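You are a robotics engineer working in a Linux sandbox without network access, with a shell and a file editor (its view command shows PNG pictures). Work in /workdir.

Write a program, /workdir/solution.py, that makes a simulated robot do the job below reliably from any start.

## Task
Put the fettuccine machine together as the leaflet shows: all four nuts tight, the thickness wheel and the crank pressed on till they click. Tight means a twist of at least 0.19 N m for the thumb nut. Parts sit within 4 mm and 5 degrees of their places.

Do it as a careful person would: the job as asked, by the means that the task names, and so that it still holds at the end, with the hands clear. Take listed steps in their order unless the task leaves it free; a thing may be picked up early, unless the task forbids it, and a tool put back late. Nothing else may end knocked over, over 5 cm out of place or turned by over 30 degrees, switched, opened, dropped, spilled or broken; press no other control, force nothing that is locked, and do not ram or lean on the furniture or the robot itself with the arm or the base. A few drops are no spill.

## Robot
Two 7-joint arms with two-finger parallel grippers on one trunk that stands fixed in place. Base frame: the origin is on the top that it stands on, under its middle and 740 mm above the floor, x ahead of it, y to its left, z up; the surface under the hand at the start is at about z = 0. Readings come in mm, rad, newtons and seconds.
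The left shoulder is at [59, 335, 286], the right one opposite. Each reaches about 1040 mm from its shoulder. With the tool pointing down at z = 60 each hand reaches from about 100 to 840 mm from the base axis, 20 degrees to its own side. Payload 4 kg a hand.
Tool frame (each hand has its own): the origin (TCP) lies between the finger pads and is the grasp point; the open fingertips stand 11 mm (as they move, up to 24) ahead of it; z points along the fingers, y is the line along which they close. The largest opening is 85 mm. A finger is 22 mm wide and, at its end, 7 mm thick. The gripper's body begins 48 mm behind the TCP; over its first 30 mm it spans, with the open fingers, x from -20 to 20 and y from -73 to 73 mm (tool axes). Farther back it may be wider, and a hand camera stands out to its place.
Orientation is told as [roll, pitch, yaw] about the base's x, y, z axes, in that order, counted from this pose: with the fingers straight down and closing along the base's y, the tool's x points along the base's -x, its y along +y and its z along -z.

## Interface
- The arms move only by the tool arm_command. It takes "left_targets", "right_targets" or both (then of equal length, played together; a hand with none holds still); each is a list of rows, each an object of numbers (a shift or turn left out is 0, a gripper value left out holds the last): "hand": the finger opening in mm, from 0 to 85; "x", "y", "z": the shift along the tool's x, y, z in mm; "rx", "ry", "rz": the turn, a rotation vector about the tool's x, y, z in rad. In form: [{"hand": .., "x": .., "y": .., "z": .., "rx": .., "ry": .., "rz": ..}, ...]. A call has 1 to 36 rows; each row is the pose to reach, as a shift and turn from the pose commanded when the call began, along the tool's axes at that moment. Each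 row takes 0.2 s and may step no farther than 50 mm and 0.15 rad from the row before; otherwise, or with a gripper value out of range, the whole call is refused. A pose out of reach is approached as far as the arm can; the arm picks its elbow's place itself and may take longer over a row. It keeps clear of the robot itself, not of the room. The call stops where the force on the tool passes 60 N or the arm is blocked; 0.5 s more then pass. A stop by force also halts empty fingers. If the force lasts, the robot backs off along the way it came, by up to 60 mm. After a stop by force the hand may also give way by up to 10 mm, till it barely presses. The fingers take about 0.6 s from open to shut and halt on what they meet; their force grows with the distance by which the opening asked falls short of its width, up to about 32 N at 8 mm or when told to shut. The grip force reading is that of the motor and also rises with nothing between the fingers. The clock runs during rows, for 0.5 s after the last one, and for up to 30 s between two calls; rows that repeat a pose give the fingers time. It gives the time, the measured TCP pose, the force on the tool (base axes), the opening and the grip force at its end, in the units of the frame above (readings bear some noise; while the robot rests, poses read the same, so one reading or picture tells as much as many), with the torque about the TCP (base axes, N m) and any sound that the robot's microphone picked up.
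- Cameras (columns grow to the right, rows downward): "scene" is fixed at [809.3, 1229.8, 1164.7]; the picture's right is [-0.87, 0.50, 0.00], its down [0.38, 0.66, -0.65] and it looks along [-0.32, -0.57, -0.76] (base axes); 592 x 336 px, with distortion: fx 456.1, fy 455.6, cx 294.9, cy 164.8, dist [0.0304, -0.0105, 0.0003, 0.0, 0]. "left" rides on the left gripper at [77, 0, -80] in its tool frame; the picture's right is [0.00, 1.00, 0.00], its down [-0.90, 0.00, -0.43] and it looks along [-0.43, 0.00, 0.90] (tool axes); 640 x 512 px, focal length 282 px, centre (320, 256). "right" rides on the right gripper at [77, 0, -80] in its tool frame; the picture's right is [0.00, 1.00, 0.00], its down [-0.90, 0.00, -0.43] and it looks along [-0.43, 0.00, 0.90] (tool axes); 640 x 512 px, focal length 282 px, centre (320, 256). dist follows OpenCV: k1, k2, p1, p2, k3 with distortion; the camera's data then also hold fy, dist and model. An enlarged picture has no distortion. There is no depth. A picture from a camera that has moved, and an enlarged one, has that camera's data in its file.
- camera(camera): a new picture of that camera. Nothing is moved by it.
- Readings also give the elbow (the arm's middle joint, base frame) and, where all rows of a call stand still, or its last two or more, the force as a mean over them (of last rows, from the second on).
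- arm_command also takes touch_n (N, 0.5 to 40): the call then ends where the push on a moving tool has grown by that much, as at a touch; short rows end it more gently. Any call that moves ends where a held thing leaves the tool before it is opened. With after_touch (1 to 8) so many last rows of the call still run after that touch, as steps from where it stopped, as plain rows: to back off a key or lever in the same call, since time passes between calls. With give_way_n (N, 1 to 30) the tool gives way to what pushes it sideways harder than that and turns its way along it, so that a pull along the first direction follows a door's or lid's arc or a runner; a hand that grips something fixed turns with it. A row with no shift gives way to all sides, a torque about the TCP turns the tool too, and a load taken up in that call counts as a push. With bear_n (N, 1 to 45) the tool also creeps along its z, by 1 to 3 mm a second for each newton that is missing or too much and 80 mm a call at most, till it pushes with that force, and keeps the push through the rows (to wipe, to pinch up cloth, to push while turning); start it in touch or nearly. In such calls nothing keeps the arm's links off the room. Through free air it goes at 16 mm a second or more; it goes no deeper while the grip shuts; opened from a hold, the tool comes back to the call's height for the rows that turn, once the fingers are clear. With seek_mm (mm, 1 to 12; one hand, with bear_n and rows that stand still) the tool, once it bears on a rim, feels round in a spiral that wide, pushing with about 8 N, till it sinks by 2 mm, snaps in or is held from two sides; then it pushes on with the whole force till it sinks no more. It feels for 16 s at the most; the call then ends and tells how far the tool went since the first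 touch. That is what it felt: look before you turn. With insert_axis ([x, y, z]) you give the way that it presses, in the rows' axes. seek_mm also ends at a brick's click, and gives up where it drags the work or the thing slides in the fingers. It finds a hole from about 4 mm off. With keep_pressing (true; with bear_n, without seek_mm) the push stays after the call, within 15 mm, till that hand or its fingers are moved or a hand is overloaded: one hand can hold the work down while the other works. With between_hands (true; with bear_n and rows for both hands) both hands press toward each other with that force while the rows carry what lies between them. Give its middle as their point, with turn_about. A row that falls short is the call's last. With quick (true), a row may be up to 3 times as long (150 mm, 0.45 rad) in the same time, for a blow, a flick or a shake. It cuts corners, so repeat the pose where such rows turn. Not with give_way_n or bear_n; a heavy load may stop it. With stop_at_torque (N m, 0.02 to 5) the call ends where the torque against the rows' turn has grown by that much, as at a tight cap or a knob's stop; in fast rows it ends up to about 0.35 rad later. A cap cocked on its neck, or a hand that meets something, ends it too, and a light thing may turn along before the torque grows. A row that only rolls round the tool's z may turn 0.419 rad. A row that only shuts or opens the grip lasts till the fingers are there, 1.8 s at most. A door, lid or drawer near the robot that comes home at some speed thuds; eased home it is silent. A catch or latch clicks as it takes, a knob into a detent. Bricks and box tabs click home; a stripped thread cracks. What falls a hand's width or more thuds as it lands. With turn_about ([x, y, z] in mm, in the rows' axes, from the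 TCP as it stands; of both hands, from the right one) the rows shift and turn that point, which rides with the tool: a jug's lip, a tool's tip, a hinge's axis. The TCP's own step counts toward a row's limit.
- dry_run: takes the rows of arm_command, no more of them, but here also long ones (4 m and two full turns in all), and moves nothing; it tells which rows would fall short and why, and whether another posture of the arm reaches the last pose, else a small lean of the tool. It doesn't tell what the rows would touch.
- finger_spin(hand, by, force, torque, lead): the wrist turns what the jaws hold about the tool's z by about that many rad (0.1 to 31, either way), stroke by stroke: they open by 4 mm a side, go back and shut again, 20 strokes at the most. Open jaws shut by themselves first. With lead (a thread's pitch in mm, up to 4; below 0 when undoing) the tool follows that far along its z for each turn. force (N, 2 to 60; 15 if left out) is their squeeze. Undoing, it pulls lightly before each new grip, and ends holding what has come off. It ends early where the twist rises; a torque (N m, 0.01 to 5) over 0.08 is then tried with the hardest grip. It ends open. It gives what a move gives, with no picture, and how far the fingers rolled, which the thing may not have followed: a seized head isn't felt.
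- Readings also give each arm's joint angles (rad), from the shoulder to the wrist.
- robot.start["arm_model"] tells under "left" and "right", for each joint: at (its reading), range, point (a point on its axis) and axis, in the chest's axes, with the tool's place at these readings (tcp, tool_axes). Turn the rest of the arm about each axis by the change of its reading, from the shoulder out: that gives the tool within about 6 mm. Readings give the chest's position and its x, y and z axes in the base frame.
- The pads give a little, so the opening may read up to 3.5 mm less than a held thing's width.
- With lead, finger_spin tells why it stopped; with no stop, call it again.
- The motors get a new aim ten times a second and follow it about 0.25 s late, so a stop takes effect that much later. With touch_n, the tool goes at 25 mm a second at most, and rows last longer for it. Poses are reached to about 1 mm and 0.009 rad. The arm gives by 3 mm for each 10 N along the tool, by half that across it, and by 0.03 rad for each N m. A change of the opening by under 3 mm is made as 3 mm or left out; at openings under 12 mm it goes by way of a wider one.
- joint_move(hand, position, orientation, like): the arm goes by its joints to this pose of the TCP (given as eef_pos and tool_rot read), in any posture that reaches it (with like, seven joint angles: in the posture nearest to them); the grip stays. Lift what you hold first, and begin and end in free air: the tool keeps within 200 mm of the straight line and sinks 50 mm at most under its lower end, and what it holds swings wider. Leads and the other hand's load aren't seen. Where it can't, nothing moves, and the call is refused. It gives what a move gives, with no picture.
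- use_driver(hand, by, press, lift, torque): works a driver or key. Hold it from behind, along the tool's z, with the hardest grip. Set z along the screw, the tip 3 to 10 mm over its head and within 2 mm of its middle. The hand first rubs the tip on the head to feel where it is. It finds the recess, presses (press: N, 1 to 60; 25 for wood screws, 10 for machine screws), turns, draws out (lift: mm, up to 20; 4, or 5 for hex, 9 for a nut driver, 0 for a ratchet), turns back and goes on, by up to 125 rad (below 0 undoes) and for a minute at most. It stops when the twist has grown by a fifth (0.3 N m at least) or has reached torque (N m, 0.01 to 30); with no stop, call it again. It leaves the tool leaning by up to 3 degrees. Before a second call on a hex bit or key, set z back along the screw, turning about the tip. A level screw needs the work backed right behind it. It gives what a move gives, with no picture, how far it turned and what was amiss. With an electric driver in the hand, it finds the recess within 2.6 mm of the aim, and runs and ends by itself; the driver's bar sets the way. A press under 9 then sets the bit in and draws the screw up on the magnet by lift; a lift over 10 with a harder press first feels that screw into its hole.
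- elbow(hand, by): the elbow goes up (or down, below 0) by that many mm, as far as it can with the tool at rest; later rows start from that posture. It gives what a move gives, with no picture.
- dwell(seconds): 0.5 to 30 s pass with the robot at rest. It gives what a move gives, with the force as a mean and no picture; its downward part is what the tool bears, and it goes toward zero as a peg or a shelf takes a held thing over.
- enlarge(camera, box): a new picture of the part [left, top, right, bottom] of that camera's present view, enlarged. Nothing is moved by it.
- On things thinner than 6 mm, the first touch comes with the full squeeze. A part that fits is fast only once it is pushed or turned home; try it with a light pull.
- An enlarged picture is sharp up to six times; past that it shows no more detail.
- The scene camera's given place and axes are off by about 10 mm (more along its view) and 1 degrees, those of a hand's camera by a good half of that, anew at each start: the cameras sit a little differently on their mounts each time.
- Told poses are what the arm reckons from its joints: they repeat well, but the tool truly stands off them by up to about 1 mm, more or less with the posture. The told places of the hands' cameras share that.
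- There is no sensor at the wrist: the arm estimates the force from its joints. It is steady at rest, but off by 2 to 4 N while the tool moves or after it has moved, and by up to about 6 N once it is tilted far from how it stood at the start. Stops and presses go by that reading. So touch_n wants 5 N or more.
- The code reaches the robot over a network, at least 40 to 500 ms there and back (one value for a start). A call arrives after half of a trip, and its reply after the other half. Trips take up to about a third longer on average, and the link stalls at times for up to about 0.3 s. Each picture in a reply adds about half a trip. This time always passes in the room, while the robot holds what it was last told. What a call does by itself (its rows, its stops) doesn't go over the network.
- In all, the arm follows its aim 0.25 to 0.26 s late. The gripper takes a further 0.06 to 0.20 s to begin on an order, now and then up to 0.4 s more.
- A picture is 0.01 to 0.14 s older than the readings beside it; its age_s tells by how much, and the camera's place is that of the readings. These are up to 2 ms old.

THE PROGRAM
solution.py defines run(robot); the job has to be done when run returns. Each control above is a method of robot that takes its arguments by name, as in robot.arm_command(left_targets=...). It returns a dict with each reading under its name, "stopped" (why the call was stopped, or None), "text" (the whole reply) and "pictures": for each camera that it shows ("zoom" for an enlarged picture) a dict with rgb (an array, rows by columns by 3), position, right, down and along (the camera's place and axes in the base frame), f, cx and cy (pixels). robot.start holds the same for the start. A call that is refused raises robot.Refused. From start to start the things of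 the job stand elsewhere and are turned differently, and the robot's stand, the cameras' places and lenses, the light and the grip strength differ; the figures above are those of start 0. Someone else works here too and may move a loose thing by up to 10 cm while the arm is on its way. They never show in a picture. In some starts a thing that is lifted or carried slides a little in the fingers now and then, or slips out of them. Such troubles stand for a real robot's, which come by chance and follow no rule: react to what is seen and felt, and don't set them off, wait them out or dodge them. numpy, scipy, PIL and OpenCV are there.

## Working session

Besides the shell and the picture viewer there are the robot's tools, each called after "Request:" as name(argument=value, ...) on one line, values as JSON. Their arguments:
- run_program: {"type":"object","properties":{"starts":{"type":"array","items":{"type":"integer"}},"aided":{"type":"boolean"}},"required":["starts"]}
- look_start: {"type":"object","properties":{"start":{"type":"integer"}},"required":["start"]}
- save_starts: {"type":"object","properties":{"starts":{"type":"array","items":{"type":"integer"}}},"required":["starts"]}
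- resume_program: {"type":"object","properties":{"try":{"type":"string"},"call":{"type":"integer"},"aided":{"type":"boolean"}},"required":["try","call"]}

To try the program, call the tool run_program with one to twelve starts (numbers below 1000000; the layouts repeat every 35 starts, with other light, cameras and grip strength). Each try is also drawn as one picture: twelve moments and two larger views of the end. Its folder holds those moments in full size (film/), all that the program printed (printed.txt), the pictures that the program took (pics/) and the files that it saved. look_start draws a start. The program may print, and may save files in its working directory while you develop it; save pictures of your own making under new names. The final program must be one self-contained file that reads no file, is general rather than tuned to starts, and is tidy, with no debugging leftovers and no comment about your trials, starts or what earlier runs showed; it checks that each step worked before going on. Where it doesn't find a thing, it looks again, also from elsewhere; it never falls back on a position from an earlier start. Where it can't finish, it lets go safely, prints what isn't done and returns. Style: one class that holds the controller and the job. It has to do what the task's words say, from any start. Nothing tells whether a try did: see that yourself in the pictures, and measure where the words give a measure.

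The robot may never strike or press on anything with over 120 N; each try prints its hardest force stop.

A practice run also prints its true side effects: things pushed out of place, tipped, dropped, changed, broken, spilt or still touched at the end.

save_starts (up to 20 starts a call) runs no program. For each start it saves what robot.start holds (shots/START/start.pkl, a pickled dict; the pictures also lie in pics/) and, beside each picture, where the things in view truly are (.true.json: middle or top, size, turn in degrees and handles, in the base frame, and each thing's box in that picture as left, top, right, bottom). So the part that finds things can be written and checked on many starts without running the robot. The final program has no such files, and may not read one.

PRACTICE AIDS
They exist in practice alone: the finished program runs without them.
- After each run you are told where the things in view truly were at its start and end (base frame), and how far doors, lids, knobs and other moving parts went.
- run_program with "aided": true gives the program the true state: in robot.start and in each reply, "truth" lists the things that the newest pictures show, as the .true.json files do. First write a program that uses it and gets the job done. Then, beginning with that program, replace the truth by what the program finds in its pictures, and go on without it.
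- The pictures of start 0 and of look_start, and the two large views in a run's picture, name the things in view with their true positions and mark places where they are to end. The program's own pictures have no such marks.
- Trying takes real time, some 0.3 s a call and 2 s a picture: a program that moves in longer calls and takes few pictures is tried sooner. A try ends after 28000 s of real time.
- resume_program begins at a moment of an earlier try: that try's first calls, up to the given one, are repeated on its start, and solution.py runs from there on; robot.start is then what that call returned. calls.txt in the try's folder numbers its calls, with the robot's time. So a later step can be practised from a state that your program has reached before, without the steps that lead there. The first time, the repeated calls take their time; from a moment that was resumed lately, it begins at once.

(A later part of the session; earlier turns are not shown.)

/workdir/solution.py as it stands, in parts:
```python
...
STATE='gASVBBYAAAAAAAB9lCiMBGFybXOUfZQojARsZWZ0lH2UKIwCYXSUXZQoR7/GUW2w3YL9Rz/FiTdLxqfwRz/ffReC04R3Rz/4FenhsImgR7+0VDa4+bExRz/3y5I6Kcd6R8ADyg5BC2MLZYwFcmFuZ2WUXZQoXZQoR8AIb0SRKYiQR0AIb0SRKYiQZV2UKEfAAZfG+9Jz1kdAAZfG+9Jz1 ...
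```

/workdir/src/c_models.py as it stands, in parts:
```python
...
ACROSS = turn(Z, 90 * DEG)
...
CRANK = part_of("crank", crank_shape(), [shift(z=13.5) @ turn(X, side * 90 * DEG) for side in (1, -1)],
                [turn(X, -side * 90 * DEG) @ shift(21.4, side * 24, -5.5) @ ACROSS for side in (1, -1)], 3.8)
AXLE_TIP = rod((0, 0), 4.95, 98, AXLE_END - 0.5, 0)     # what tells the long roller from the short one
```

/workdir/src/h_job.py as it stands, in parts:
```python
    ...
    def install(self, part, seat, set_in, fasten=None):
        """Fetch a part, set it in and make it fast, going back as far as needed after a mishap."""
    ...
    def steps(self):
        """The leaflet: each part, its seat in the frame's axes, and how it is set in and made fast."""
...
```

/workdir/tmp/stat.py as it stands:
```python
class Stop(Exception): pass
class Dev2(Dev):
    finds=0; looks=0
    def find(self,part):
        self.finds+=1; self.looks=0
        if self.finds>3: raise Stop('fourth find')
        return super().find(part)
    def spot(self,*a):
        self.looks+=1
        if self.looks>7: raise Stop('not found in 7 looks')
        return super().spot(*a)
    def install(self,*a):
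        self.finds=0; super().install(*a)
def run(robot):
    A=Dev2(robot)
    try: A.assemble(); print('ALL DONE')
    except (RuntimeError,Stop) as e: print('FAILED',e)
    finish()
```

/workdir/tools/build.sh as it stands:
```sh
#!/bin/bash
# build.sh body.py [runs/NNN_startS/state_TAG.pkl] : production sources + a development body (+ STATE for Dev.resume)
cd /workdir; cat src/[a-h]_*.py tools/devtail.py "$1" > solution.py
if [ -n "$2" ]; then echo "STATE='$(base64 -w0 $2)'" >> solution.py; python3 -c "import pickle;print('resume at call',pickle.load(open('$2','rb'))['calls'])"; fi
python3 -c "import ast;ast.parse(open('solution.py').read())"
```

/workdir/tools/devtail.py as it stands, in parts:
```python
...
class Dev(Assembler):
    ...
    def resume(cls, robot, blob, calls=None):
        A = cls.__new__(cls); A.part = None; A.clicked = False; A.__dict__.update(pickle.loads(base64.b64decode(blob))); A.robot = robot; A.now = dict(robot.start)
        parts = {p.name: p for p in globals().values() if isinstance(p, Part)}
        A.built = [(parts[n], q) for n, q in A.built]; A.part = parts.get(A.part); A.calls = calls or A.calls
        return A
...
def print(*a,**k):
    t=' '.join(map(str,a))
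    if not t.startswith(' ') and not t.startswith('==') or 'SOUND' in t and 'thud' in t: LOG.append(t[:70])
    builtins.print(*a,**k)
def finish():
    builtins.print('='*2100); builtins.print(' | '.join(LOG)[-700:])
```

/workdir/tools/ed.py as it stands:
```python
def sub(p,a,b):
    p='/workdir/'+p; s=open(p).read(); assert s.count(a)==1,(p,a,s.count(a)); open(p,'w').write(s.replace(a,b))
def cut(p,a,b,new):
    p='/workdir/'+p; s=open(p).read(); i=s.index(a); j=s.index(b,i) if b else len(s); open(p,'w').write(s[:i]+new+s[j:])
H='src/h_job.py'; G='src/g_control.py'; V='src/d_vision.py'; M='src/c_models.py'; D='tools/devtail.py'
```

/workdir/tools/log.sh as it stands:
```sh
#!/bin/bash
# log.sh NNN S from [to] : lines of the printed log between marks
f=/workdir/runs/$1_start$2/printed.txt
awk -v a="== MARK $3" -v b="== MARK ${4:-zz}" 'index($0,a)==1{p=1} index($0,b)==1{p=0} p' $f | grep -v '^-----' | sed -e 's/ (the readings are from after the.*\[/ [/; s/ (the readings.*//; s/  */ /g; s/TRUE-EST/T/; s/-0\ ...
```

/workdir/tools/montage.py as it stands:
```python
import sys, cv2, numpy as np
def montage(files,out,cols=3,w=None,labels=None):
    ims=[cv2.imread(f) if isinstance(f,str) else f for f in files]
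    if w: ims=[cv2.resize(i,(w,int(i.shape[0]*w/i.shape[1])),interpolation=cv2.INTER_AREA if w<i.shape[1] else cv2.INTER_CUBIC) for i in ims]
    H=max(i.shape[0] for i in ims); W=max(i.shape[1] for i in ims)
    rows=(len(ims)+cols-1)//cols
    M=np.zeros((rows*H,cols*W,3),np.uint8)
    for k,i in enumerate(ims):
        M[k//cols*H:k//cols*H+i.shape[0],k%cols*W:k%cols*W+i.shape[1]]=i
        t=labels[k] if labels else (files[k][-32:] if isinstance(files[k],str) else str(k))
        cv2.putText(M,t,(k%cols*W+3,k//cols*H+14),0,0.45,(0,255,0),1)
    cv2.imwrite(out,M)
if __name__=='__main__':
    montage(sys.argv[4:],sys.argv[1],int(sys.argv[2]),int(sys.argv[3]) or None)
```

Request:
resume_program(try="026_start8", call=610, aided=true)

```text
start 8: the program ran to its end; ended at 2091 s after 15 calls; force stops 0; side effects: none; picture: runs/028_start8/film.png
truly, at the start (base frame, mm): pasta machine frame middle [340.0, 343.0, 75.0], turned -12.0 degrees; long grooved roller middle [359.0, 35.0, 24.0], turned 175.0 degrees; short grooved roller middle [453.0, 21.0, 24.0], turned 174.0 degrees; smooth roller middle [406.0, 22.0, 24.0], turned 174.0 degrees; smooth roller middle [312.0, 24.0, 24.0], turned 174.0 degrees; scraper comb middle [272.0, 25.0, 32.0], turned 89.0 degrees; feed chute middle [211.0, 26.0, 51.0], turned 89.0 degrees; flour dish middle [290.0, 722.0, 13.0], turned 90.0 degrees; bearing bar middle [307.0, 545.0, 11.0], turned 90.0 degrees; bearing bar middle [307.0, 600.0, 11.0], turned 90.0 degrees; thumb nut middle [430.0, 545.0, 13.0], turned 90.0 degrees; thumb nut middle [430.0, 600.0, 13.0], turned 90.0 degrees; thumb nut middle [482.0, 545.0, 13.0], turned 90.0 degrees; thumb nut middle [482.0, 600.0, 13.0], turned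 90.0 degrees; thickness wheel middle [494.0, 833.0, 10.0], turned 127.0 degrees; hand crank middle [448.0, 690.0, 14.0], turned 180.0 degrees
truly, at the end (base frame, mm): pasta machine frame middle [338.0, 319.0, 75.0], turned 91.0 degrees; long grooved roller middle [378.0, 351.0, 102.0], turned -178.0 degrees; short grooved roller middle [352.0, 341.0, 102.0], turned -178.0 degrees; smooth roller middle [297.0, 339.0, 102.0], turned -178.0 degrees; smooth roller middle [323.0, 340.0, 102.0], turned -178.0 degrees; scraper comb middle [399.0, 341.0, 110.0], turned 91.0 degrees; feed chute middle [246.0, 338.0, 141.0], turned 91.0 degrees; flour dish middle [337.0, 339.0, 21.0], turned 91.0 degrees; bearing bar middle [336.0, 426.0, 132.0], turned 91.0 degrees; bearing bar middle [338.0, 253.0, 132.0], turned 91.0 degrees; thumb nut middle [259.0, 251.0, 147.0], turned 130.0 degrees; thumb nut middle [419.0, 254.0, 147.0], turned 133.0 degrees; thumb nut middle [416.0, 428.0, 147.0], turned 133.0 degrees; thumb nut middle [256.0, 425.0, 147.0], turned 130.0 degrees; thickness wheel middle [340.0, 218.0, 135.0], turned 129.0 degrees; hand crank middle [448.0, 690.0, 14.0], turned -180.0 degrees
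grip 60.4 60.4 0.0 [262.2 337.6 317.7]
  v089 spot crank 0.71 [482.1 648.3  11.4] [69.4 69.2 69.2] TRUE-EST [-0.7 -0.4  2.6] tilt 90
grip 14 14.1 0.1 [456.  647.5 242.4]
       hover [-0.1  2.1  1.5  0.   0.2  0. ] z 13.5 ['0.69', '0.77']
grip 0 6.1 43.8 [459.1 670.2  32. ]
grip 16.1 16.0 0.0 [459.1 670.2  32. ]
FAILED the fingers did not close on it
```

```bash
cd /workdir; python3 - <<'E'
exec(open('tools/ed.py').read())
sub(M,"@ ACROSS for side in (1, -1)], 3.8)","@ ACROSS for side in (1, -1)], 6.0)")
E
cat > tmp/b.py <<'E'
def run(robot):
    A=Dev.resume(robot,STATE); A.lost=None
    try:
        for step in list(A.steps())[len(A.built):]: A.install(*step)
        print('ALL DONE')
    except RuntimeError as e: print('FAILED',e)
    finish()
E
tools/build.sh tmp/b.py runs/026_start8/state_14.pkl
```

```text
resume at call 610
```

Request:
resume_program(try="026_start8", call=610, aided=true)

```text
start 8: the program ran to its end; ended at 2149 s after 50 calls; force stops 0; side effects: none; picture: runs/029_start8/film.png
truly, at the start (base frame, mm): pasta machine frame middle [340.0, 343.0, 75.0], turned -12.0 degrees; long grooved roller middle [359.0, 35.0, 24.0], turned 175.0 degrees; short grooved roller middle [453.0, 21.0, 24.0], turned 174.0 degrees; smooth roller middle [406.0, 22.0, 24.0], turned 174.0 degrees; smooth roller middle [312.0, 24.0, 24.0], turned 174.0 degrees; scraper comb middle [272.0, 25.0, 32.0], turned 89.0 degrees; feed chute middle [211.0, 26.0, 51.0], turned 89.0 degrees; flour dish middle [290.0, 722.0, 13.0], turned 90.0 degrees; bearing bar middle [307.0, 545.0, 11.0], turned 90.0 degrees; bearing bar middle [307.0, 600.0, 11.0], turned 90.0 degrees; thumb nut middle [430.0, 545.0, 13.0], turned 90.0 degrees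; thumb nut middle [430.0, 600.0, 13.0], turned 90.0 degrees; thumb nut middle [482.0, 545.0, 13.0], turned 90.0 degrees; thumb nut middle [482.0, 600.0, 13.0], turned 90.0 degrees; thickness wheel middle [494.0, 833.0, 10.0], turned 127.0 degrees; hand crank middle [448.0, 690.0, 14.0], turned 180.0 degrees
truly, at the end (base frame, mm): pasta machine frame middle [338.0, 318.0, 75.0], turned 91.0 degrees; long grooved roller middle [379.0, 351.0, 102.0], turned 1.0 degrees; short grooved roller middle [353.0, 340.0, 102.0], turned -178.0 degrees; smooth roller middle [297.0, 339.0, 102.0], turned -178.0 degrees; smooth roller middle [323.0, 339.0, 102.0], turned -177.0 degrees; scraper comb middle [400.0, 340.0, 110.0], turned 91.0 degrees; feed chute middle [246.0, 338.0, 141.0], turned 91.0 degrees; flour dish middle [338.0, 339.0, 21.0], turned 91.0 degrees; bearing bar middle [336.0, 426.0, 132.0], turned 91.0 degrees; bearing bar middle [339.0, 252.0, 132.0], turned 90.0 degrees; thumb nut middle [259.0, 251.0, 147.0], turned 130.0 degrees; thumb nut middle [419.0, 254.0, 147.0], turned 133.0 degrees; thumb nut middle [416.0, 427.0, 147.0], turned 133.0 degrees; thumb nut middle [256.0, 425.0, 147.0], turned 130.0 degrees; thickness wheel middle [340.0, 217.0, 135.0], turned 129.0 degrees; hand crank middle [376.0, 481.0, 67.0], turned -176.0 degrees
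0.4  0.1 -0.2 -0.   0.1] TRUE-EST [-0.9 -0.3  1.3] tilt 90 NOM [-0.8  0.7 -0.8]
  v092 frame True [ 0.5 -1.4  0.1 -0.2]
  [639] feel left 5.6 set_crank [2.3, -0.8, -0.7]
   [649] SOUND ['heard: snap']
   press True 10 [-2.9, 19.9, 1.8] [2.1, -1.8, -1.1] opening 6.1 moved [ 0.6 -7.3  2. ]
  v093 inspect crank 0.60 [-0.9 -0.1  0.9  0.   0.2  0.2] TRUE-EST [-0.4 -1.5 -1.1] tilt 90
ALL DONE
==========================================================================================================================================================================================================================================================================================================================================================================================================================================================================================================================================================================================================================================================================================================================================================================================================================================================================================================================================================================================================================================================================================================================================================================================================================================================================================================================================================================================================================================================================================================================================================================================================================================================================================================================================================================================================================================================================================================================================================================================================================================================================================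==========================================================================================
ALL DONE
```

```bash
cd /workdir; tools/log.sh 029 8 14 | head -60
```

```text
== MARK 14 crank call 610 t 2065.0
 v089 spot crank 0.71 [482.1 648.3 11.4] [69.4 69.2 69.2] T [-0.7 -0.4 2.6] tilt 90
 hover [-0.2 0.9 0.1 0 0 0 ] z 12.3 ['0.70', '0.73']
 v091 hand 0.53 [-0.2 -0.3 0.2 -0.1 0.3 0 ] T [-1.3 0.4 1.6] tilt 90 NOM [-1.3 0 -1.3]
 [630] feel left 1.7 aim [1.3, 0.7, 0.0]
 v092 hand 0.51 [-0.3 -0.4 0.1 -0.2 0 0.1] T [-0.9 -0.3 1.3] tilt 90 NOM [-0.8 0.7 -0.8]
 v092 frame True [ 0.5 -1.4 0.1 -0.2]
 [639] feel left 5.6 set_crank [2.3, -0.8, -0.7]
 [649] SOUND ['heard: snap']
 press True 10 [-2.9, 19.9, 1.8] [2.1, -1.8, -1.1] opening 6.1 moved [ 0.6 -7.3 2. ]
 v093 inspect crank 0.60 [-0.9 -0.1 0.9 0 0.2 0.2] T [-0.4 -1.5 -1.1] tilt 90
ALL DONE
======================================================================================================================================================
ALL DONE
```

```bash
cd /workdir; cp -r src tmp/src_v4; ls runs/029_start8
```

```text
calls.txt
film
film.png
pics
printed.txt
solution.py
state_14.pkl
v089_find.pkl
v089_find.png
v090_pick.pkl
v090_pick.png
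v091_aim.pkl
v091_aim.png
v092_aim.pkl
v092_aim.png
v093_inspect.pkl
v093_inspect.png
```

View /workdir/runs/029_start8/film.png

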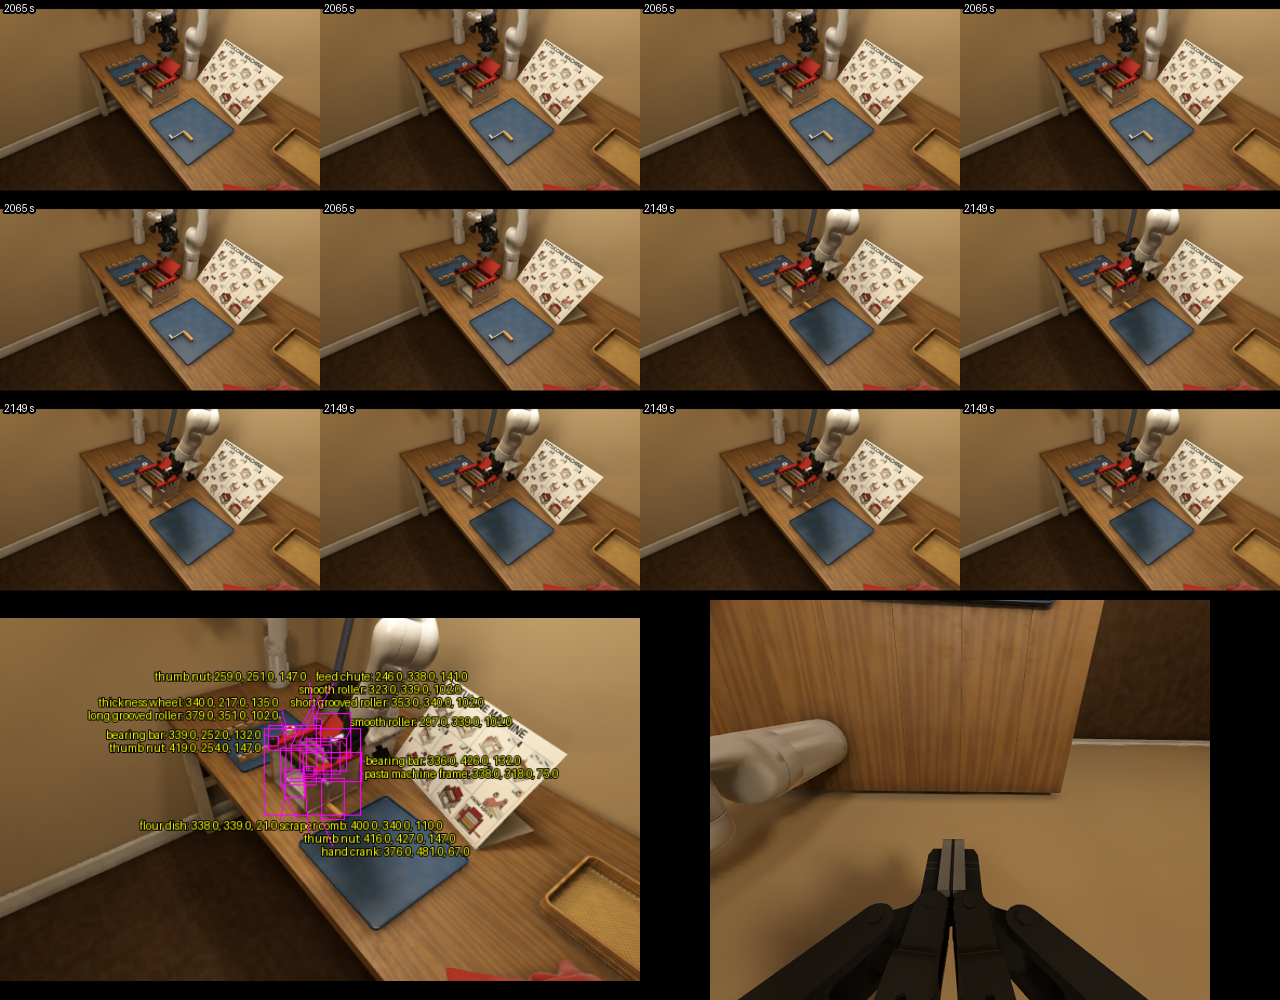

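```bash
cd /workdir; tools/build.sh tmp/stat.py
```

```text
(no output)
```

Request:
run_program(starts=[4,5,6,7,9,11], aided=true)

```text
start 4: the program ran to its end; ended at 2456 s after 656 calls; force stops 0; side effects: none; picture: runs/030_start4/film.png
truly, at the start (base frame, mm): pasta machine frame middle [313.0, 305.0, 75.0], turned -88.0 degrees; long grooved roller middle [342.0, -26.0, 24.0], turned 167.0 degrees; short grooved roller middle [433.0, -52.0, 24.0], turned 166.0 degrees; smooth roller middle [386.0, -45.0, 24.0], turned 166.0 degrees; smooth roller middle [293.0, -30.0, 24.0], turned 166.0 degrees; scraper comb middle [254.0, -24.0, 32.0], turned 81.0 degrees; feed chute middle [194.0, -15.0, 51.0], turned 81.0 degrees; flour dish middle [240.0, 672.0, 13.0], turned 90.0 degrees; bearing bar middle [257.0, 495.0, 11.0], turned 90.0 degrees; bearing bar middle [257.0, 550.0, 11.0], turned 90.0 degrees; thumb nut middle [380.0, 495.0, 13.0], turned 90.0 degrees; thumb nut middle [380.0, 550.0, 13.0], turned 90.0 degrees; thumb nut middle [432.0, 495.0, 13.0], turned 90.0 degrees; thumb nut middle [432.0, 550.0, 13.0], turned 90.0 degrees; thickness wheel middle [366.0, 726.0, 14.0], turned -11.0 degrees; hand crank middle [398.0, 640.0, 14.0], turned 180.0 degrees
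truly, at the end (base frame, mm): pasta machine frame middle [340.0, 296.0, 75.0], turned 90.0 degrees; long grooved roller middle [381.0, 327.0, 102.0], turned 0.0 degrees; short grooved roller middle [355.0, 317.0, 102.0], turned -179.0 degrees; smooth roller middle [300.0, 318.0, 102.0], turned -179.0 degrees; smooth roller middle [325.0, 318.0, 102.0], turned -179.0 degrees; scraper comb middle [402.0, 317.0, 110.0], turned 90.0 degrees; feed chute middle [249.0, 315.0, 141.0], turned 90.0 degrees; flour dish middle [340.0, 317.0, 21.0], turned 91.0 degrees; bearing bar middle [341.0, 230.0, 132.0], turned 90.0 degrees; bearing bar middle [339.0, 403.0, 132.0], turned 90.0 degrees; thumb nut middle [260.0, 230.0, 147.0], turned 88.0 degrees; thumb nut middle [420.0, 230.0, 147.0], turned 121.0 degrees; thumb nut middle [420.0, 404.0, 147.0], turned 131.0 degrees; thumb nut middle [260.0, 404.0, 147.0], turned 134.0 degrees; thickness wheel middle [340.0, 195.0, 135.0], turned 77.0 degrees; hand crank middle [381.0, 458.0, 67.0], turned -1.0 degrees
.2  0.2 -0.4] tilt 90 NOM [-0.8 -0.2  0.2]
  [633] feel left 4.0 set_crank [-0.6, -9.6, 1.6]
   [644] SOUND ['heard: snap']
   press True 11 [-4.4, 23.6, 2.1] [-0.7, -9.8, 1.8] opening 6.0 moved [ 0.9 -6.   2.3]
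  v092 frame True [-2.  -0.6  0.6  0.3]
  v092 inspect crank 0.57 [-1.4  0.1  1.5 -1.   0.1  0.4] TRUE-EST [-0.3 -1.2 -1.2] tilt 90
ALL DONE
====================================================================================================================================================================================================================================================================================================================================================================================================================================================================================================================================================================================================================================================================================================================================================================================================================================================================================================================================================================================================================================================================================================================================================================================================================================================================================================================================================================================================================================================================================================================================================================================================================================================================================================================================================================================================================================================================================================================================================================================================================================================================================================================================================================================
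thickness wheel: it does not go in | ALL DONE

start 5: the program ran to its end; ended at 2342 s after 676 calls; force stops 0; side effects: none; picture: runs/030_start5/film.png
truly, at the start (base frame, mm): pasta machine frame middle [416.0, 339.0, 75.0], turned 70.0 degrees; long grooved roller middle [363.0, 8.0, 24.0], turned 166.0 degrees; short grooved roller middle [454.0, -19.0, 24.0], turned 166.0 degrees; smooth roller middle [407.0, -11.0, 24.0], turned 166.0 degrees; smooth roller middle [314.0, 4.0, 24.0], turned 166.0 degrees; scraper comb middle [275.0, 10.0, 32.0], turned 81.0 degrees; feed chute middle [215.0, 20.0, 51.0], turned 81.0 degrees; flour dish middle [294.0, 722.0, 13.0], turned 89.0 degrees; bearing bar middle [308.0, 544.0, 11.0], turned 89.0 degrees; bearing bar middle [309.0, 599.0, 11.0], turned 89.0 degrees; thumb nut middle [431.0, 542.0, 13.0], turned 89.0 degrees; thumb nut middle [432.0, 597.0, 13.0], turned 89.0 degrees; thumb nut middle [483.0, 541.0, 13.0], turned 89.0 degrees; thumb nut middle [484.0, 596.0, 13.0], turned 89.0 degrees; thickness wheel middle [438.0, 788.0, 14.0], turned -138.0 degrees; hand crank middle [452.0, 687.0, 14.0], turned 179.0 degrees
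truly, at the end (base frame, mm): pasta machine frame middle [349.0, 313.0, 75.0], turned 86.0 degrees; long grooved roller middle [392.0, 341.0, 102.0], turned -4.0 degrees; short grooved roller middle [365.0, 332.0, 102.0], turned 176.0 degrees; smooth roller middle [309.0, 336.0, 102.0], turned 178.0 degrees; smooth roller middle [335.0, 335.0, 102.0], turned 178.0 degrees; scraper comb middle [412.0, 330.0, 110.0], turned 87.0 degrees; feed chute middle [259.0, 339.0, 141.0], turned 86.0 degrees; flour dish middle [349.0, 334.0, 21.0], turned 87.0 degrees; bearing bar middle [355.0, 420.0, 132.0], turned 86.0 degrees; bearing bar middle [344.0, 247.0, 132.0], turned 87.0 degrees; thumb nut middle [265.0, 252.0, 147.0], turned 140.0 degrees; thumb nut middle [424.0, 242.0, 147.0], turned 142.0 degrees; thumb nut middle [435.0, 416.0, 147.0], turned 110.0 degrees; thumb nut middle [276.0, 426.0, 147.0], turned 141.0 degrees; thickness wheel middle [342.0, 212.0, 135.0], turned -50.0 degrees; hand crank middle [397.0, 472.0, 67.0], turned 177.0 degrees
 351.5 128.5] [-90.    1.9  -1.9] TRUE-EST [ 10.8 155.6 -61.5] tilt 90
       hover [-0.4  0.4 -0.2  0.  -0.4  0. ] z 128.2 ['0.47', '0.16']
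crank: it is no longer where it was
  v098 found frame [348.9 333.2] 86.5
FAILED fourth find
====================================================================================================================================================================================================================================================================================================================================================================================================================================================================================================================================================================================================================================================================================================================================================================================================================================================================================================================================================================================================================================================================================================================================================================================================================================================================================================================================================================================================================================================================================================================================================================================================================================================================================================================================================================================================================================================================================================================================================================================================================================================================================================================================================================================
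feed chute: it does not go in | crank: it does not sit in its place | crank: it is no longer where it was | crank: it is no longer where it was | FAILED fourth find

start 6: the program ran to its end; ended at 577 s after 277 calls; force stops 0; side effects: none; picture: runs/030_start6/film.png
truly, at the start (base frame, mm): pasta machine frame middle [270.0, 247.0, 75.0], turned -65.0 degrees; long grooved roller middle [275.0, -64.0, 24.0], turned 175.0 degrees; short grooved roller middle [369.0, -76.0, 24.0], turned 175.0 degrees; smooth roller middle [322.0, -76.0, 24.0], turned 175.0 degrees; smooth roller middle [228.0, -76.0, 24.0], turned 175.0 degrees; scraper comb middle [188.0, -75.0, 32.0], turned 90.0 degrees; feed chute middle [127.0, -75.0, 51.0], turned 90.0 degrees; flour dish middle [190.0, 622.0, 13.0], turned 90.0 degrees; bearing bar middle [207.0, 445.0, 11.0], turned 90.0 degrees; bearing bar middle [207.0, 500.0, 11.0], turned 90.0 degrees; thumb nut middle [330.0, 445.0, 13.0], turned 90.0 degrees; thumb nut middle [330.0, 500.0, 13.0], turned 90.0 degrees; thumb nut middle [382.0, 445.0, 13.0], turned 90.0 degrees; thumb nut middle [382.0, 500.0, 13.0], turned 90.0 degrees; thickness wheel middle [377.0, 688.0, 14.0], turned -84.0 degrees; hand crank middle [348.0, 590.0, 14.0], turned 180.0 degrees
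truly, at the end (base frame, mm): pasta machine frame middle [346.0, 246.0, 75.0], turned 87.0 degrees; long grooved roller middle [389.0, 277.0, 102.0], turned 177.0 degrees; short grooved roller middle [362.0, 266.0, 102.0], turned 177.0 degrees; smooth roller middle [306.0, 268.0, 102.0], turned 177.0 degrees; smooth roller middle [333.0, 267.0, 102.0], turned 177.0 degrees; scraper comb middle [409.0, 264.0, 110.0], turned 87.0 degrees; feed chute middle [127.0, -75.0, 51.0], turned 90.0 degrees; flour dish middle [346.0, 267.0, 21.0], turned 87.0 degrees; bearing bar middle [207.0, 445.0, 11.0], turned 90.0 degrees; bearing bar middle [207.0, 500.0, 11.0], turned 90.0 degrees; thumb nut middle [330.0, 445.0, 13.0], turned 90.0 degrees; thumb nut middle [330.0, 500.0, 13.0], turned 90.0 degrees; thumb nut middle [382.0, 445.0, 13.0], turned 90.0 degrees; thumb nut middle [382.0, 500.0, 13.0], turned 90.0 degrees; thickness wheel middle [377.0, 688.0, 14.0], turned -84.0 degrees; hand crank middle [348.0, 590.0, 14.0], turned 180.0 degrees
   0.  90.3] TRUE-EST [ 0.8 -0.1  0.1] tilt 0
bearing bar: the fingers do not get at it
  v045 spot bearing bar 0.86 [206.2 445.4   4.1] [-0.   0.  90.3] TRUE-EST [ 0.8 -0.4  0. ] tilt 0
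bearing bar: the fingers do not get at it
FAILED fourth find
====================================================================================================================================================================================================================================================================================================================================================================================================================================================================================================================================================================================================================================================================================================================================================================================================================================================================================================================================================================================================================================================================================================================================================================================================================================================================================================================================================================================================================================================================================================================================================================================================================================================================================================================================================================================================================================================================================================================================================================================================================================================================================================================================================================================
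bearing bar: the fingers do not get at it | bearing bar: the fingers do not get at it | bearing bar: the fingers do not get at it | FAILED fourth find

start 7: the program ran to its end; ended at 327 s after 131 calls; force stops 0; side effects: none; picture: runs/030_start7/film.png
truly, at the start (base frame, mm): pasta machine frame middle [290.0, 289.0, 75.0], turned -174.0 degrees; long grooved roller middle [337.0, -20.0, 24.0], turned 168.0 degrees; short grooved roller middle [429.0, -44.0, 24.0], turned 167.0 degrees; smooth roller middle [382.0, -38.0, 24.0], turned 167.0 degrees; smooth roller middle [289.0, -25.0, 24.0], turned 167.0 degrees; scraper comb middle [250.0, -20.0, 32.0], turned 82.0 degrees; feed chute middle [189.0, -12.0, 51.0], turned 82.0 degrees; flour dish middle [247.0, 650.0, 13.0], turned -174.0 degrees; bearing bar middle [257.0, 495.0, 11.0], turned 90.0 degrees; bearing bar middle [257.0, 550.0, 11.0], turned 90.0 degrees; thumb nut middle [380.0, 495.0, 13.0], turned 90.0 degrees; thumb nut middle [380.0, 550.0, 13.0], turned 90.0 degrees; thumb nut middle [432.0, 495.0, 13.0], turned 90.0 degrees; thumb nut middle [432.0, 550.0, 13.0], turned 90.0 degrees; thickness wheel middle [420.0, 715.0, 14.0], turned 90.0 degrees; hand crank middle [398.0, 640.0, 14.0], turned 180.0 degrees
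truly, at the end (base frame, mm): pasta machine frame middle [332.0, 301.0, 75.0], turned 93.0 degrees; long grooved roller middle [337.0, -20.0, 24.0], turned 168.0 degrees; short grooved roller middle [429.0, -44.0, 24.0], turned 167.0 degrees; smooth roller middle [382.0, -38.0, 24.0], turned 167.0 degrees; smooth roller middle [289.0, -25.0, 24.0], turned 167.0 degrees; scraper comb middle [250.0, -20.0, 32.0], turned 82.0 degrees; feed chute middle [189.0, -12.0, 51.0], turned 82.0 degrees; flour dish middle [278.0, 654.0, 13.0], turned -174.0 degrees; bearing bar middle [257.0, 495.0, 11.0], turned 90.0 degrees; bearing bar middle [257.0, 550.0, 11.0], turned 90.0 degrees; thumb nut middle [380.0, 495.0, 13.0], turned 90.0 degrees; thumb nut middle [380.0, 550.0, 13.0], turned 90.0 degrees; thumb nut middle [432.0, 495.0, 13.0], turned 90.0 degrees; thumb nut middle [432.0, 550.0, 13.0], turned 90.0 degrees; thickness wheel middle [420.0, 715.0, 14.0], turned 90.0 degrees; hand crank middle [398.0, 640.0, 14.0], turned 180.0 degrees
-0.   3.1] TRUE-EST [ -68.7  311.4 -119.8] tilt 0
       hover [-0.1 -0.  -0.3 -0.   0.  -0.1] z 123.6 ['0.41', '0.06']
flour dish: it is no longer where it was
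  v023 found frame [331.6 321.9] 93.1
FAILED fourth find
====================================================================================================================================================================================================================================================================================================================================================================================================================================================================================================================================================================================================================================================================================================================================================================================================================================================================================================================================================================================================================================================================================================================================================================================================================================================================================================================================================================================================================================================================================================================================================================================================================================================================================================================================================================================================================================================================================================================================================================================================================================================================================================================================================================================
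flour dish: something is in its way | flour dish: something is in its way | flour dish: it is no longer where it was | flour dish: it is no longer where it was | FAILED fourth find

start 9: the program ran to its end; ended at 2185 s after 634 calls; force stops 0; side effects: none; picture: runs/030_start9/film.png
truly, at the start (base frame, mm): pasta machine frame middle [379.0, 338.0, 75.0], turned 32.0 degrees; long grooved roller middle [365.0, 6.0, 24.0], turned 169.0 degrees; short grooved roller middle [457.0, -17.0, 24.0], turned 168.0 degrees; smooth roller middle [410.0, -11.0, 24.0], turned 168.0 degrees; smooth roller middle [317.0, 1.0, 24.0], turned 168.0 degrees; scraper comb middle [277.0, 6.0, 32.0], turned 83.0 degrees; feed chute middle [217.0, 13.0, 51.0], turned 83.0 degrees; flour dish middle [272.0, 696.0, 13.0], turned -88.0 degrees; bearing bar middle [307.0, 545.0, 11.0], turned 90.0 degrees; bearing bar middle [307.0, 600.0, 11.0], turned 90.0 degrees; thumb nut middle [430.0, 545.0, 13.0], turned 90.0 degrees; thumb nut middle [430.0, 600.0, 13.0], turned 90.0 degrees; thumb nut middle [482.0, 545.0, 13.0], turned 90.0 degrees; thumb nut middle [482.0, 600.0, 13.0], turned 90.0 degrees; thickness wheel middle [334.0, 834.0, 10.0], turned -72.0 degrees; hand crank middle [448.0, 690.0, 14.0], turned 180.0 degrees
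truly, at the end (base frame, mm): pasta machine frame middle [345.0, 312.0, 75.0], turned 82.0 degrees; long grooved roller middle [390.0, 338.0, 102.0], turned 173.0 degrees; short grooved roller middle [363.0, 331.0, 102.0], turned 172.0 degrees; smooth roller middle [307.0, 338.0, 102.0], turned 172.0 degrees; smooth roller middle [333.0, 335.0, 102.0], turned 172.0 degrees; scraper comb middle [409.0, 324.0, 110.0], turned 82.0 degrees; feed chute middle [196.0, 15.0, 15.0], turned 83.0 degrees; flour dish middle [349.0, 332.0, 21.0], turned -98.0 degrees; bearing bar middle [337.0, 247.0, 132.0], turned -98.0 degrees; bearing bar middle [361.0, 418.0, 132.0], turned 82.0 degrees; thumb nut middle [281.0, 430.0, 147.0], turned 137.0 degrees; thumb nut middle [415.0, 235.0, 147.0], turned 118.0 degrees; thumb nut middle [440.0, 407.0, 147.0], turned 137.0 degrees; thumb nut middle [257.0, 258.0, 147.0], turned 138.0 degrees; thickness wheel middle [331.0, 212.0, 135.0], turned 10.0 degrees; hand crank middle [448.0, 690.0, 14.0], turned 180.0 degrees
e 0.27 [360.6 435.1 118.4] [ -2.1 -29.9 169.6] TRUE-EST [-159.  -379.4 -136.1] tilt 71
  v094 spot feed chute 0.00 [420. 300.   0.] [0. 0. 0.] TRUE-EST [-224.  -312.4  -29.7] tilt 71
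  v095 spot feed chute 0.00 [220. 300.   0.] [0. 0. 0.] TRUE-EST [ -24.  -312.4  -29.7] tilt 71
FAILED not found in 7 looks
====================================================================================================================================================================================================================================================================================================================================================================================================================================================================================================================================================================================================================================================================================================================================================================================================================================================================================================================================================================================================================================================================================================================================================================================================================================================================================================================================================================================================================================================================================================================================================================================================================================================================================================================================================================================================================================================================================================================================================================================================================================================================================================================================================================================
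feed chute: it does not go in | feed chute: it does not go in | FAILED not found in 7 looks

start 11: the program ran to its end; ended at 224 s after 88 calls; force stops 0; side effects: none; picture: runs/030_start11/film.png
truly, at the start (base frame, mm): pasta machine frame middle [311.0, 289.0, 75.0], turned 174.0 degrees; long grooved roller middle [289.0, -23.0, 24.0], turned 177.0 degrees; short grooved roller middle [383.0, -32.0, 24.0], turned 176.0 degrees; smooth roller middle [336.0, -33.0, 24.0], turned 176.0 degrees; smooth roller middle [242.0, -36.0, 24.0], turned 176.0 degrees; scraper comb middle [202.0, -37.0, 32.0], turned 92.0 degrees; feed chute middle [141.0, -38.0, 51.0], turned 92.0 degrees; flour dish middle [190.0, 672.0, 13.0], turned 90.0 degrees; bearing bar middle [207.0, 495.0, 11.0], turned 90.0 degrees; bearing bar middle [207.0, 550.0, 11.0], turned 90.0 degrees; thumb nut middle [330.0, 495.0, 13.0], turned 90.0 degrees; thumb nut middle [330.0, 550.0, 13.0], turned 90.0 degrees; thumb nut middle [382.0, 495.0, 13.0], turned 90.0 degrees; thumb nut middle [382.0, 550.0, 13.0], turned 90.0 degrees; thickness wheel middle [305.0, 738.0, 14.0], turned 74.0 degrees; hand crank middle [348.0, 640.0, 14.0], turned 180.0 degrees
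truly, at the end (base frame, mm): pasta machine frame middle [329.0, 287.0, 75.0], turned 94.0 degrees; long grooved roller middle [289.0, -23.0, 24.0], turned 177.0 degrees; short grooved roller middle [383.0, -32.0, 24.0], turned 176.0 degrees; smooth roller middle [336.0, -33.0, 24.0], turned 176.0 degrees; smooth roller middle [242.0, -36.0, 24.0], turned 176.0 degrees; scraper comb middle [202.0, -37.0, 32.0], turned 92.0 degrees; feed chute middle [141.0, -38.0, 51.0], turned 92.0 degrees; flour dish middle [190.0, 672.0, 13.0], turned 90.0 degrees; bearing bar middle [207.0, 495.0, 11.0], turned 90.0 degrees; bearing bar middle [207.0, 550.0, 11.0], turned 90.0 degrees; thumb nut middle [330.0, 495.0, 13.0], turned 90.0 degrees; thumb nut middle [330.0, 550.0, 13.0], turned 90.0 degrees; thumb nut middle [382.0, 495.0, 13.0], turned 90.0 degrees; thumb nut middle [382.0, 550.0, 13.0], turned 90.0 degrees; thickness wheel middle [305.0, 738.0, 14.0], turned 74.0 degrees; hand crank middle [348.0, 640.0, 14.0], turned 180.0 degrees
 is no longer where it was
  v014 spot flour dish 0.86 [184.3 667.6   5.6] [ 0.  0. 90.] TRUE-EST [ 5.7  4.4 -1.4] tilt 0
       hover [ 0.7 -0.8  5.  -0.  -0.  -0. ] z 10.6 ['0.62', '0.29']
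flour dish: it is no longer where it was
FAILED fourth find
====================================================================================================================================================================================================================================================================================================================================================================================================================================================================================================================================================================================================================================================================================================================================================================================================================================================================================================================================================================================================================================================================================================================================================================================================================================================================================================================================================================================================================================================================================================================================================================================================================================================================================================================================================================================================================================================================================================================================================================================================================================================================================================================================================================================
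flour dish: it is no longer where it was | flour dish: it is no longer where it was | flour dish: it is no longer where it was | FAILED fourth find
```

```bash
cd /workdir; echo "--- 11"; tools/log.sh 030 11 00 | head -30; echo "--- 7"; tools/log.sh 030 7 00 | head -40; echo "--- 6"; tools/log.sh 030 6 06 | head
```

```text
--- 11
== MARK 00 flour dish call 52 t 144.1
 v010 spot flour dish 0.95 [184.4 667.7 5.2] [ 0 0 90.] T [ 5.6 4.3 -1. ] tilt 0
 hover [0 0 0.1 0 0 0 ] z 5.3 ['0.95', '0.16']
flour dish: it is no longer where it was
 v012 spot flour dish 0.80 [181.6 667.7 5.8] [ 0 0 90.1] T [ 8.4 4.3 -1.6] tilt 0
 hover [ 0.1 -0.2 1.3 0 0 0 ] z 7.1 ['0.71', '0.34']
flour dish: it is no longer where it was
 v014 spot flour dish 0.86 [184.3 667.6 5.6] [ 0 0 90.] T [ 5.7 4.4 -1.4] tilt 0
 hover [ 0.7 -0.8 5. 0 0 0 ] z 10.6 ['0.62', '0.29']
flour dish: it is no longer where it was
FAILED fourth find
======================================================================================================================================================
flour dish: it is no longer where it was | flour dish: it is no longer where it was | flour dish: it is no longer where it was | FAILED fourth find
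--- 7
== MARK 00 flour dish call 52 t 147.4
 v010 spot flour dish 0.90 [247.8 650.2 3.6] [0 0 6.1] T [-0.8 -0.2 0.5] tilt 0
 hover [-0.1 0.1 0.7 0 0 0.1] z 4.3 ['0.85', '0.77']
 v012 hand 0.27 [ 0.2 -0.1 0.3 0.2 0 -0.1] T [-1.4 30.1 -1.4] tilt 1 NOM [-30.3 -0.4 -2.6]
 v013 hand 0.25 [-0.6 -0.2 0.5 0.1 0 0.2] T [-1.9 30.6 -0.9] tilt 1 NOM [-29.9 -0.1 -3.2]
 [79] feel left 103.0 set_dish [0.5, 0.4, 0.2]
flour dish: something is in its way
 v014 found frame [331.4 322. ] 93.1
 v015 hand 0.29 [ 0.3 -0.2 -0.1 0.1 0 0 ] T [-1.5 28.9 0.6] tilt 5 NOM [-29. -0.3 -4.1]
 v016 hand 0.26 [ 1. -0.1 -3.9 0.4 0 -0.3] T [-1.8 28.8 3.7] tilt 6 NOM [-29.7 0.2 -3.4]
 [94] feel left 92.9 set_dish [0.8, -0.3, -0.4]
flour dish: something is in its way
 v017 found frame [331.6 321.8] 93.1
 [102] feel left 5.7 put_back [-0.7, 0.1, 1.0]
 v018 spot flour dish 0.40 [349. 297.6 123.3] [0 0 3.2] T [ -71. 356.4 -119.2] tilt 0
 hover [-0.6 0 -1. 0 0 -0.2] z 122.3 ['0.37', '0.22']
flour dish: it is no longer where it was
 v020 found frame [331.7 321.9] 93.1
 v021 spot flour dish 0.41 [346.7 342.6 123.9] [ 0 0 3.1] T [ -68.7 311.4 -119.8] tilt 0
 hover [-0.1 0 -0.3 0 0 -0.1] z 123.6 ['0.41', '0.06']
flour dish: it is no longer where it was
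 v023 found frame [331.6 321.9] 93.1
FAILED fourth find
======================================================================================================================================================
flour dish: something is in its way | flour dish: something is in its way | flour dish: it is no longer where it was | flour dish: it is no longer whe
--- 6
== MARK 06 bearing bar call 259 t 548.4
 v043 spot bearing bar 0.84 [205.9 445.1 4.1] [ 0 0 90.3] T [ 1.1 -0.1 0 ] tilt 0
bearing bar: the fingers do not get at it
 v044 spot bearing bar 0.85 [206.2 445.1 4. ] [ 0 0 90.3] T [ 0.8 -0.1 0.1] tilt 0
bearing bar: the fingers do not get at it
 v045 spot bearing bar 0.86 [206.2 445.4 4.1] [0 0 90.3] T [ 0.8 -0.4 0 ] tilt 0
bearing bar: the fingers do not get at it
FAILED fourth find
======================================================================================================================================================
bearing bar: the fingers do not get at it | bearing bar: the fingers do not get at it | bearing bar: the fingers do not get at it | FAILED fourth find
```

```bash
cd /workdir; echo "--- 9"; tools/log.sh 030 9 13 | head -40; echo "--- 5"; tools/log.sh 030 5 13 | head -50; echo "--- 4"; tools/log.sh 030 4 12 13
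```

```text
--- 9
== MARK 13 feed chute call 540 t 1910.2
 v079 spot feed chute 0.55 [246.2 9.6 6.4] [-1.5 -1.3 83.2] T [-0.6 0 0.8] tilt 3
 hover [ 0.6 -0.1 0.5 0 0 0.1] z 6.9 ['0.51', '0.56']
 v081 hand 0.46 [-0.1 1.2 -1.4 1.3 0.2 -0.2] T [-3.7 -0.9 -2.4] tilt 2 NOM [-0.8 1.3 4.9]
 v081 frame True [-0.6 -1.4 0 -0.1]
 v082 hand 0.42 [-0.1 0.6 -0.6 0.7 0 -0.2] T [-4.3 -0.9 -3.2] tilt 3 NOM [-0.9 1.6 5.4]
 [566] feel left 41.2 lower [-0.7, -1.5, -1.1]
feed chute: it does not go in
 v084 found frame [348.8 333.1] 82.2
 v085 hand 0.40 [-0.6 -0.5 -0.7 -0.2 0.5 -0.2] T [-5.5 -2.1 -4.3] tilt 5 NOM [-0.3 2.9 7. ]
 v086 hand 0.32 [-0.6 -0.8 -0.5 -0.3 0.4 -0.4] T [-5.1 -1.1 -4. ] tilt 4 NOM [-0.1 1.9 6.3]
 [584] feel left 34.9 lower [-0.2, -0.7, 0.1]
feed chute: it does not go in
 v088 found frame [348.8 333.1] 82.2
 [595] feel left 11.3 put_back [-1.2, -1.6, 2.8]
 v089 spot feed chute 0.27 [358.2 435.2 118.8] [ -2.1 -29.9 169.6] T [-156.5 -379.6 -136.5] tilt 71
 v090 spot feed chute 0.00 [266.7 279.4 0 ] [0 0 0.] T [ -70.7 -291.8 -29.7] tilt 71
 v091 spot feed chute 0.29 [246.9 3.4 6.7] [-48.1 -39.9 72. ] T [0.7 2. 7.8] tilt 71
 v092 spot feed chute 0.27 [246.1 3.6 5.4] [-48.1 -40.1 72.3] T [1.5 1.9 9.1] tilt 71
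 v093 spot feed chute 0.27 [360.6 435.1 118.4] [ -2.1 -29.9 169.6] T [-159. -379.4 -136.1] tilt 71
 v094 spot feed chute 0.00 [420 300 0.] [0 0 0.] T [-224. -312.4 -29.7] tilt 71
 v095 spot feed chute 0.00 [220 300 0.] [0 0 0.] T [ -24. -312.4 -29.7] tilt 71
FAILED not found in 7 looks
======================================================================================================================================================
feed chute: it does not go in | feed chute: it does not go in | FAILED not found in 7 looks
--- 5
== MARK 13 feed chute call 538 t 2026.3
 v078 spot feed chute 0.51 [243.3 15.7 10.4] [-1.5 -1.3 81. ] T [ 0.1 -0.3 -3.2] tilt 3
 hover [ 0.8 0.7 -3. 0 0 -0.1] z 7.4 ['0.53', '0.58']
 v080 hand 0.46 [-0.7 0.5 -1.3 1. 0.2 -0.5] T [-2.5 -0.4 -3.5] tilt 3 NOM [1.3 0.8 4.6]
 v080 frame True [-1. -1.9 -0.1 -0.3]
 v081 hand 0.42 [-1. 0.9 -2. 0.6 0.7 -0.1] T [-1.8 -0.6 -2.8] tilt 3 NOM [1.3 1.1 4.8]
 [564] feel left 26.4 lower [1.4, 0.4, -0.7]
feed chute: it does not go in
 v083 found frame [349. 334.4] 86.6
 v084 hand 0.41 [-0.6 -4.2 1.5 -3.7 0.6 -0.1] T [-3.6 -1.3 -4.9] tilt 5 NOM [1.8 1.7 5.3]
 v085 hand 0.36 [-0.5 -4.2 1.2 -3.7 0.5 -0.1] T [-3.1 -1.7 -3.8] tilt 3 NOM [2.1 2. 4.4]
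 v086 inspect feed chute 0.68 [-1. 0.6 1. -1.5 -0.1 0.3] T [-0.3 -0.6 0 ] tilt 2
== MARK 14 crank call 586 t 2131.1
 v087 spot crank 0.64 [484.8 643.2 13.9] [69.8 68.5 68.5] T [-0.1 1.2 0.1] tilt 90
 hover [ 0.2 -0.5 -0.4 0 -0.1 0 ] z 13.3 ['0.64', '0.63']
 v089 hand 0.51 [ 0 0.8 -0.3 -0.1 -0.1 0 ] T [-1.4 0.6 -0.2] tilt 90 NOM [-1.6 -0.6 -0.5]
 v089 frame True [-1.8 1.1 0 0.4]
 v090 hand 0.51 [-0.2 2. 0 -4.6 0 0 ] T [-1. 0.2 1.2] tilt 90 NOM [-1. 0.1 -0.5]
 v090 frame True [ 1.3 -0.4 0.1 -0.2]
 [615] feel left 4.7 set_crank [0.8, -0.4, -0.9]
 [625] SOUND ['heard: snap']
 press True 10 [2.1, 17.9, -0.8] [1.7, 0.1, -1.2] opening 6.0 moved [-0.4 -7. 0.8]
 v091 frame True [-0.3 -1.3 -0.2 0.1]
 v091 inspect crank 0.38 [-0.8 -0.3 -0.1 4.7 1.8 0 ] T [-2.4 -1.1 -1.4] tilt 90
 [642] feel left 6.9 hang_crank [0.6, -0.2, 2.6]
 v092 inspect crank 0.34 [-0.6 -0.4 -0.3 4.7 1.8 -0.2] T [-2.3 -1.3 -1.3] tilt 90
crank: it does not sit in its place
 v093 spot crank 0.53 [311.1 334.4 132.5] [89.8 4.7 -9.8] T [ 42.7 106.6 -58.6] tilt 90
 hover [ 1.6 -4.6 2. 0.1 1.1 9.2] z 127.7 ['0.32', '0.25']
crank: it is no longer where it was
 v095 found frame [348.9 333.4] 86.4
 v096 spot crank 0.47 [345.6 351.5 128.5] [-90 1.9 -1.9] T [ 10.8 155.6 -61.5] tilt 90
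 hover [-0.4 0.4 -0.2 0 -0.4 0 ] z 128.2 ['0.47', '0.16']
crank: it is no longer where it was
 v098 found frame [348.9 333.2] 86.5
FAILED fourth find
======================================================================================================================================================
feed chute: it does not go in | crank: it does not sit in its place | crank: it is no longer where it was | crank: it is no longer where it was | FAIL
--- 4
== MARK 12 thickness wheel call 515 t 2140.8
 v075 spot thickness wheel 0.91 [366.3 725.1 3.3] [0 0 -0.] T [-0.3 0.9 0.6] tilt 0
 hover [ 0.2 0.2 1.3 0 0 0 ] z 4.6 ['0.86', '0.65']
 v077 hand 0.57 [ 0.4 0.1 0.9 0 0 0 ] T [ 0.2 0.2 -0.5] tilt 0 NOM [-0.5 -0.1 -0.4]
 v077 frame True [-0.1 -1.8 -0.2 0 ]
 v078 hand 0.60 [ 0.3 0.1 0.1 -0.1 0 0 ] T [ 0.1 0.2 -0.7] tilt 0 NOM [-0.5 0.1 0.5]
 [541] feel left 7.8 lower [-2.6, -0.9, -0.9]
thickness wheel: it does not go in
 v079 found frame [341.6 318.8] 89.3
 v080 hand 0.59 [ 0.3 0 0.5 0 0 0 ] T [-0.1 0 0 ] tilt 0 NOM [-0.3 0.1 -0.5]
 v081 hand 0.60 [0.3 0 0.5 0 0 0 ] T [ 0.7 0.6 -0.1] tilt 0 NOM [-0.9 -0.7 -0.4]
 v082 inspect thickness wheel 0.86 [-0.1 -0.7 0 0.4 0 0 ] T [2. 0.9 1.7] tilt 0
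 [570] SOUND ['heard: snap']
 press True 5 [-7.0, 1.1, 17.1] [0.0, -0.2, 0.2] opening 0.0 moved [ 0.1 -0.1 -1.3]
```

```bash
cd /workdir; for s in 4 5 6 7 9 11; do echo $s $(ls -l --time-style=+%T runs/030_start$s | awk '{print $6}' | grep : | sort | sed -n '1p;$p'); done; python3 tools/montage.py tmp/m.png 3 520 runs/030_start11/v010_find.png runs/030_start11/v011_pick.png runs/030_start7/v012_aim.png runs/030_start9/v080_pick.png runs/030_start9/v082_aim.png runs/030_start5/v091_inspect.png
```

```text
4 00:00:00 19:15:26
5 00:00:00 19:14:03
6 00:00:00 18:26:14
7 00:00:00 18:20:24
9 00:00:00 19:11:18
11 00:00:00 18:17:22
```

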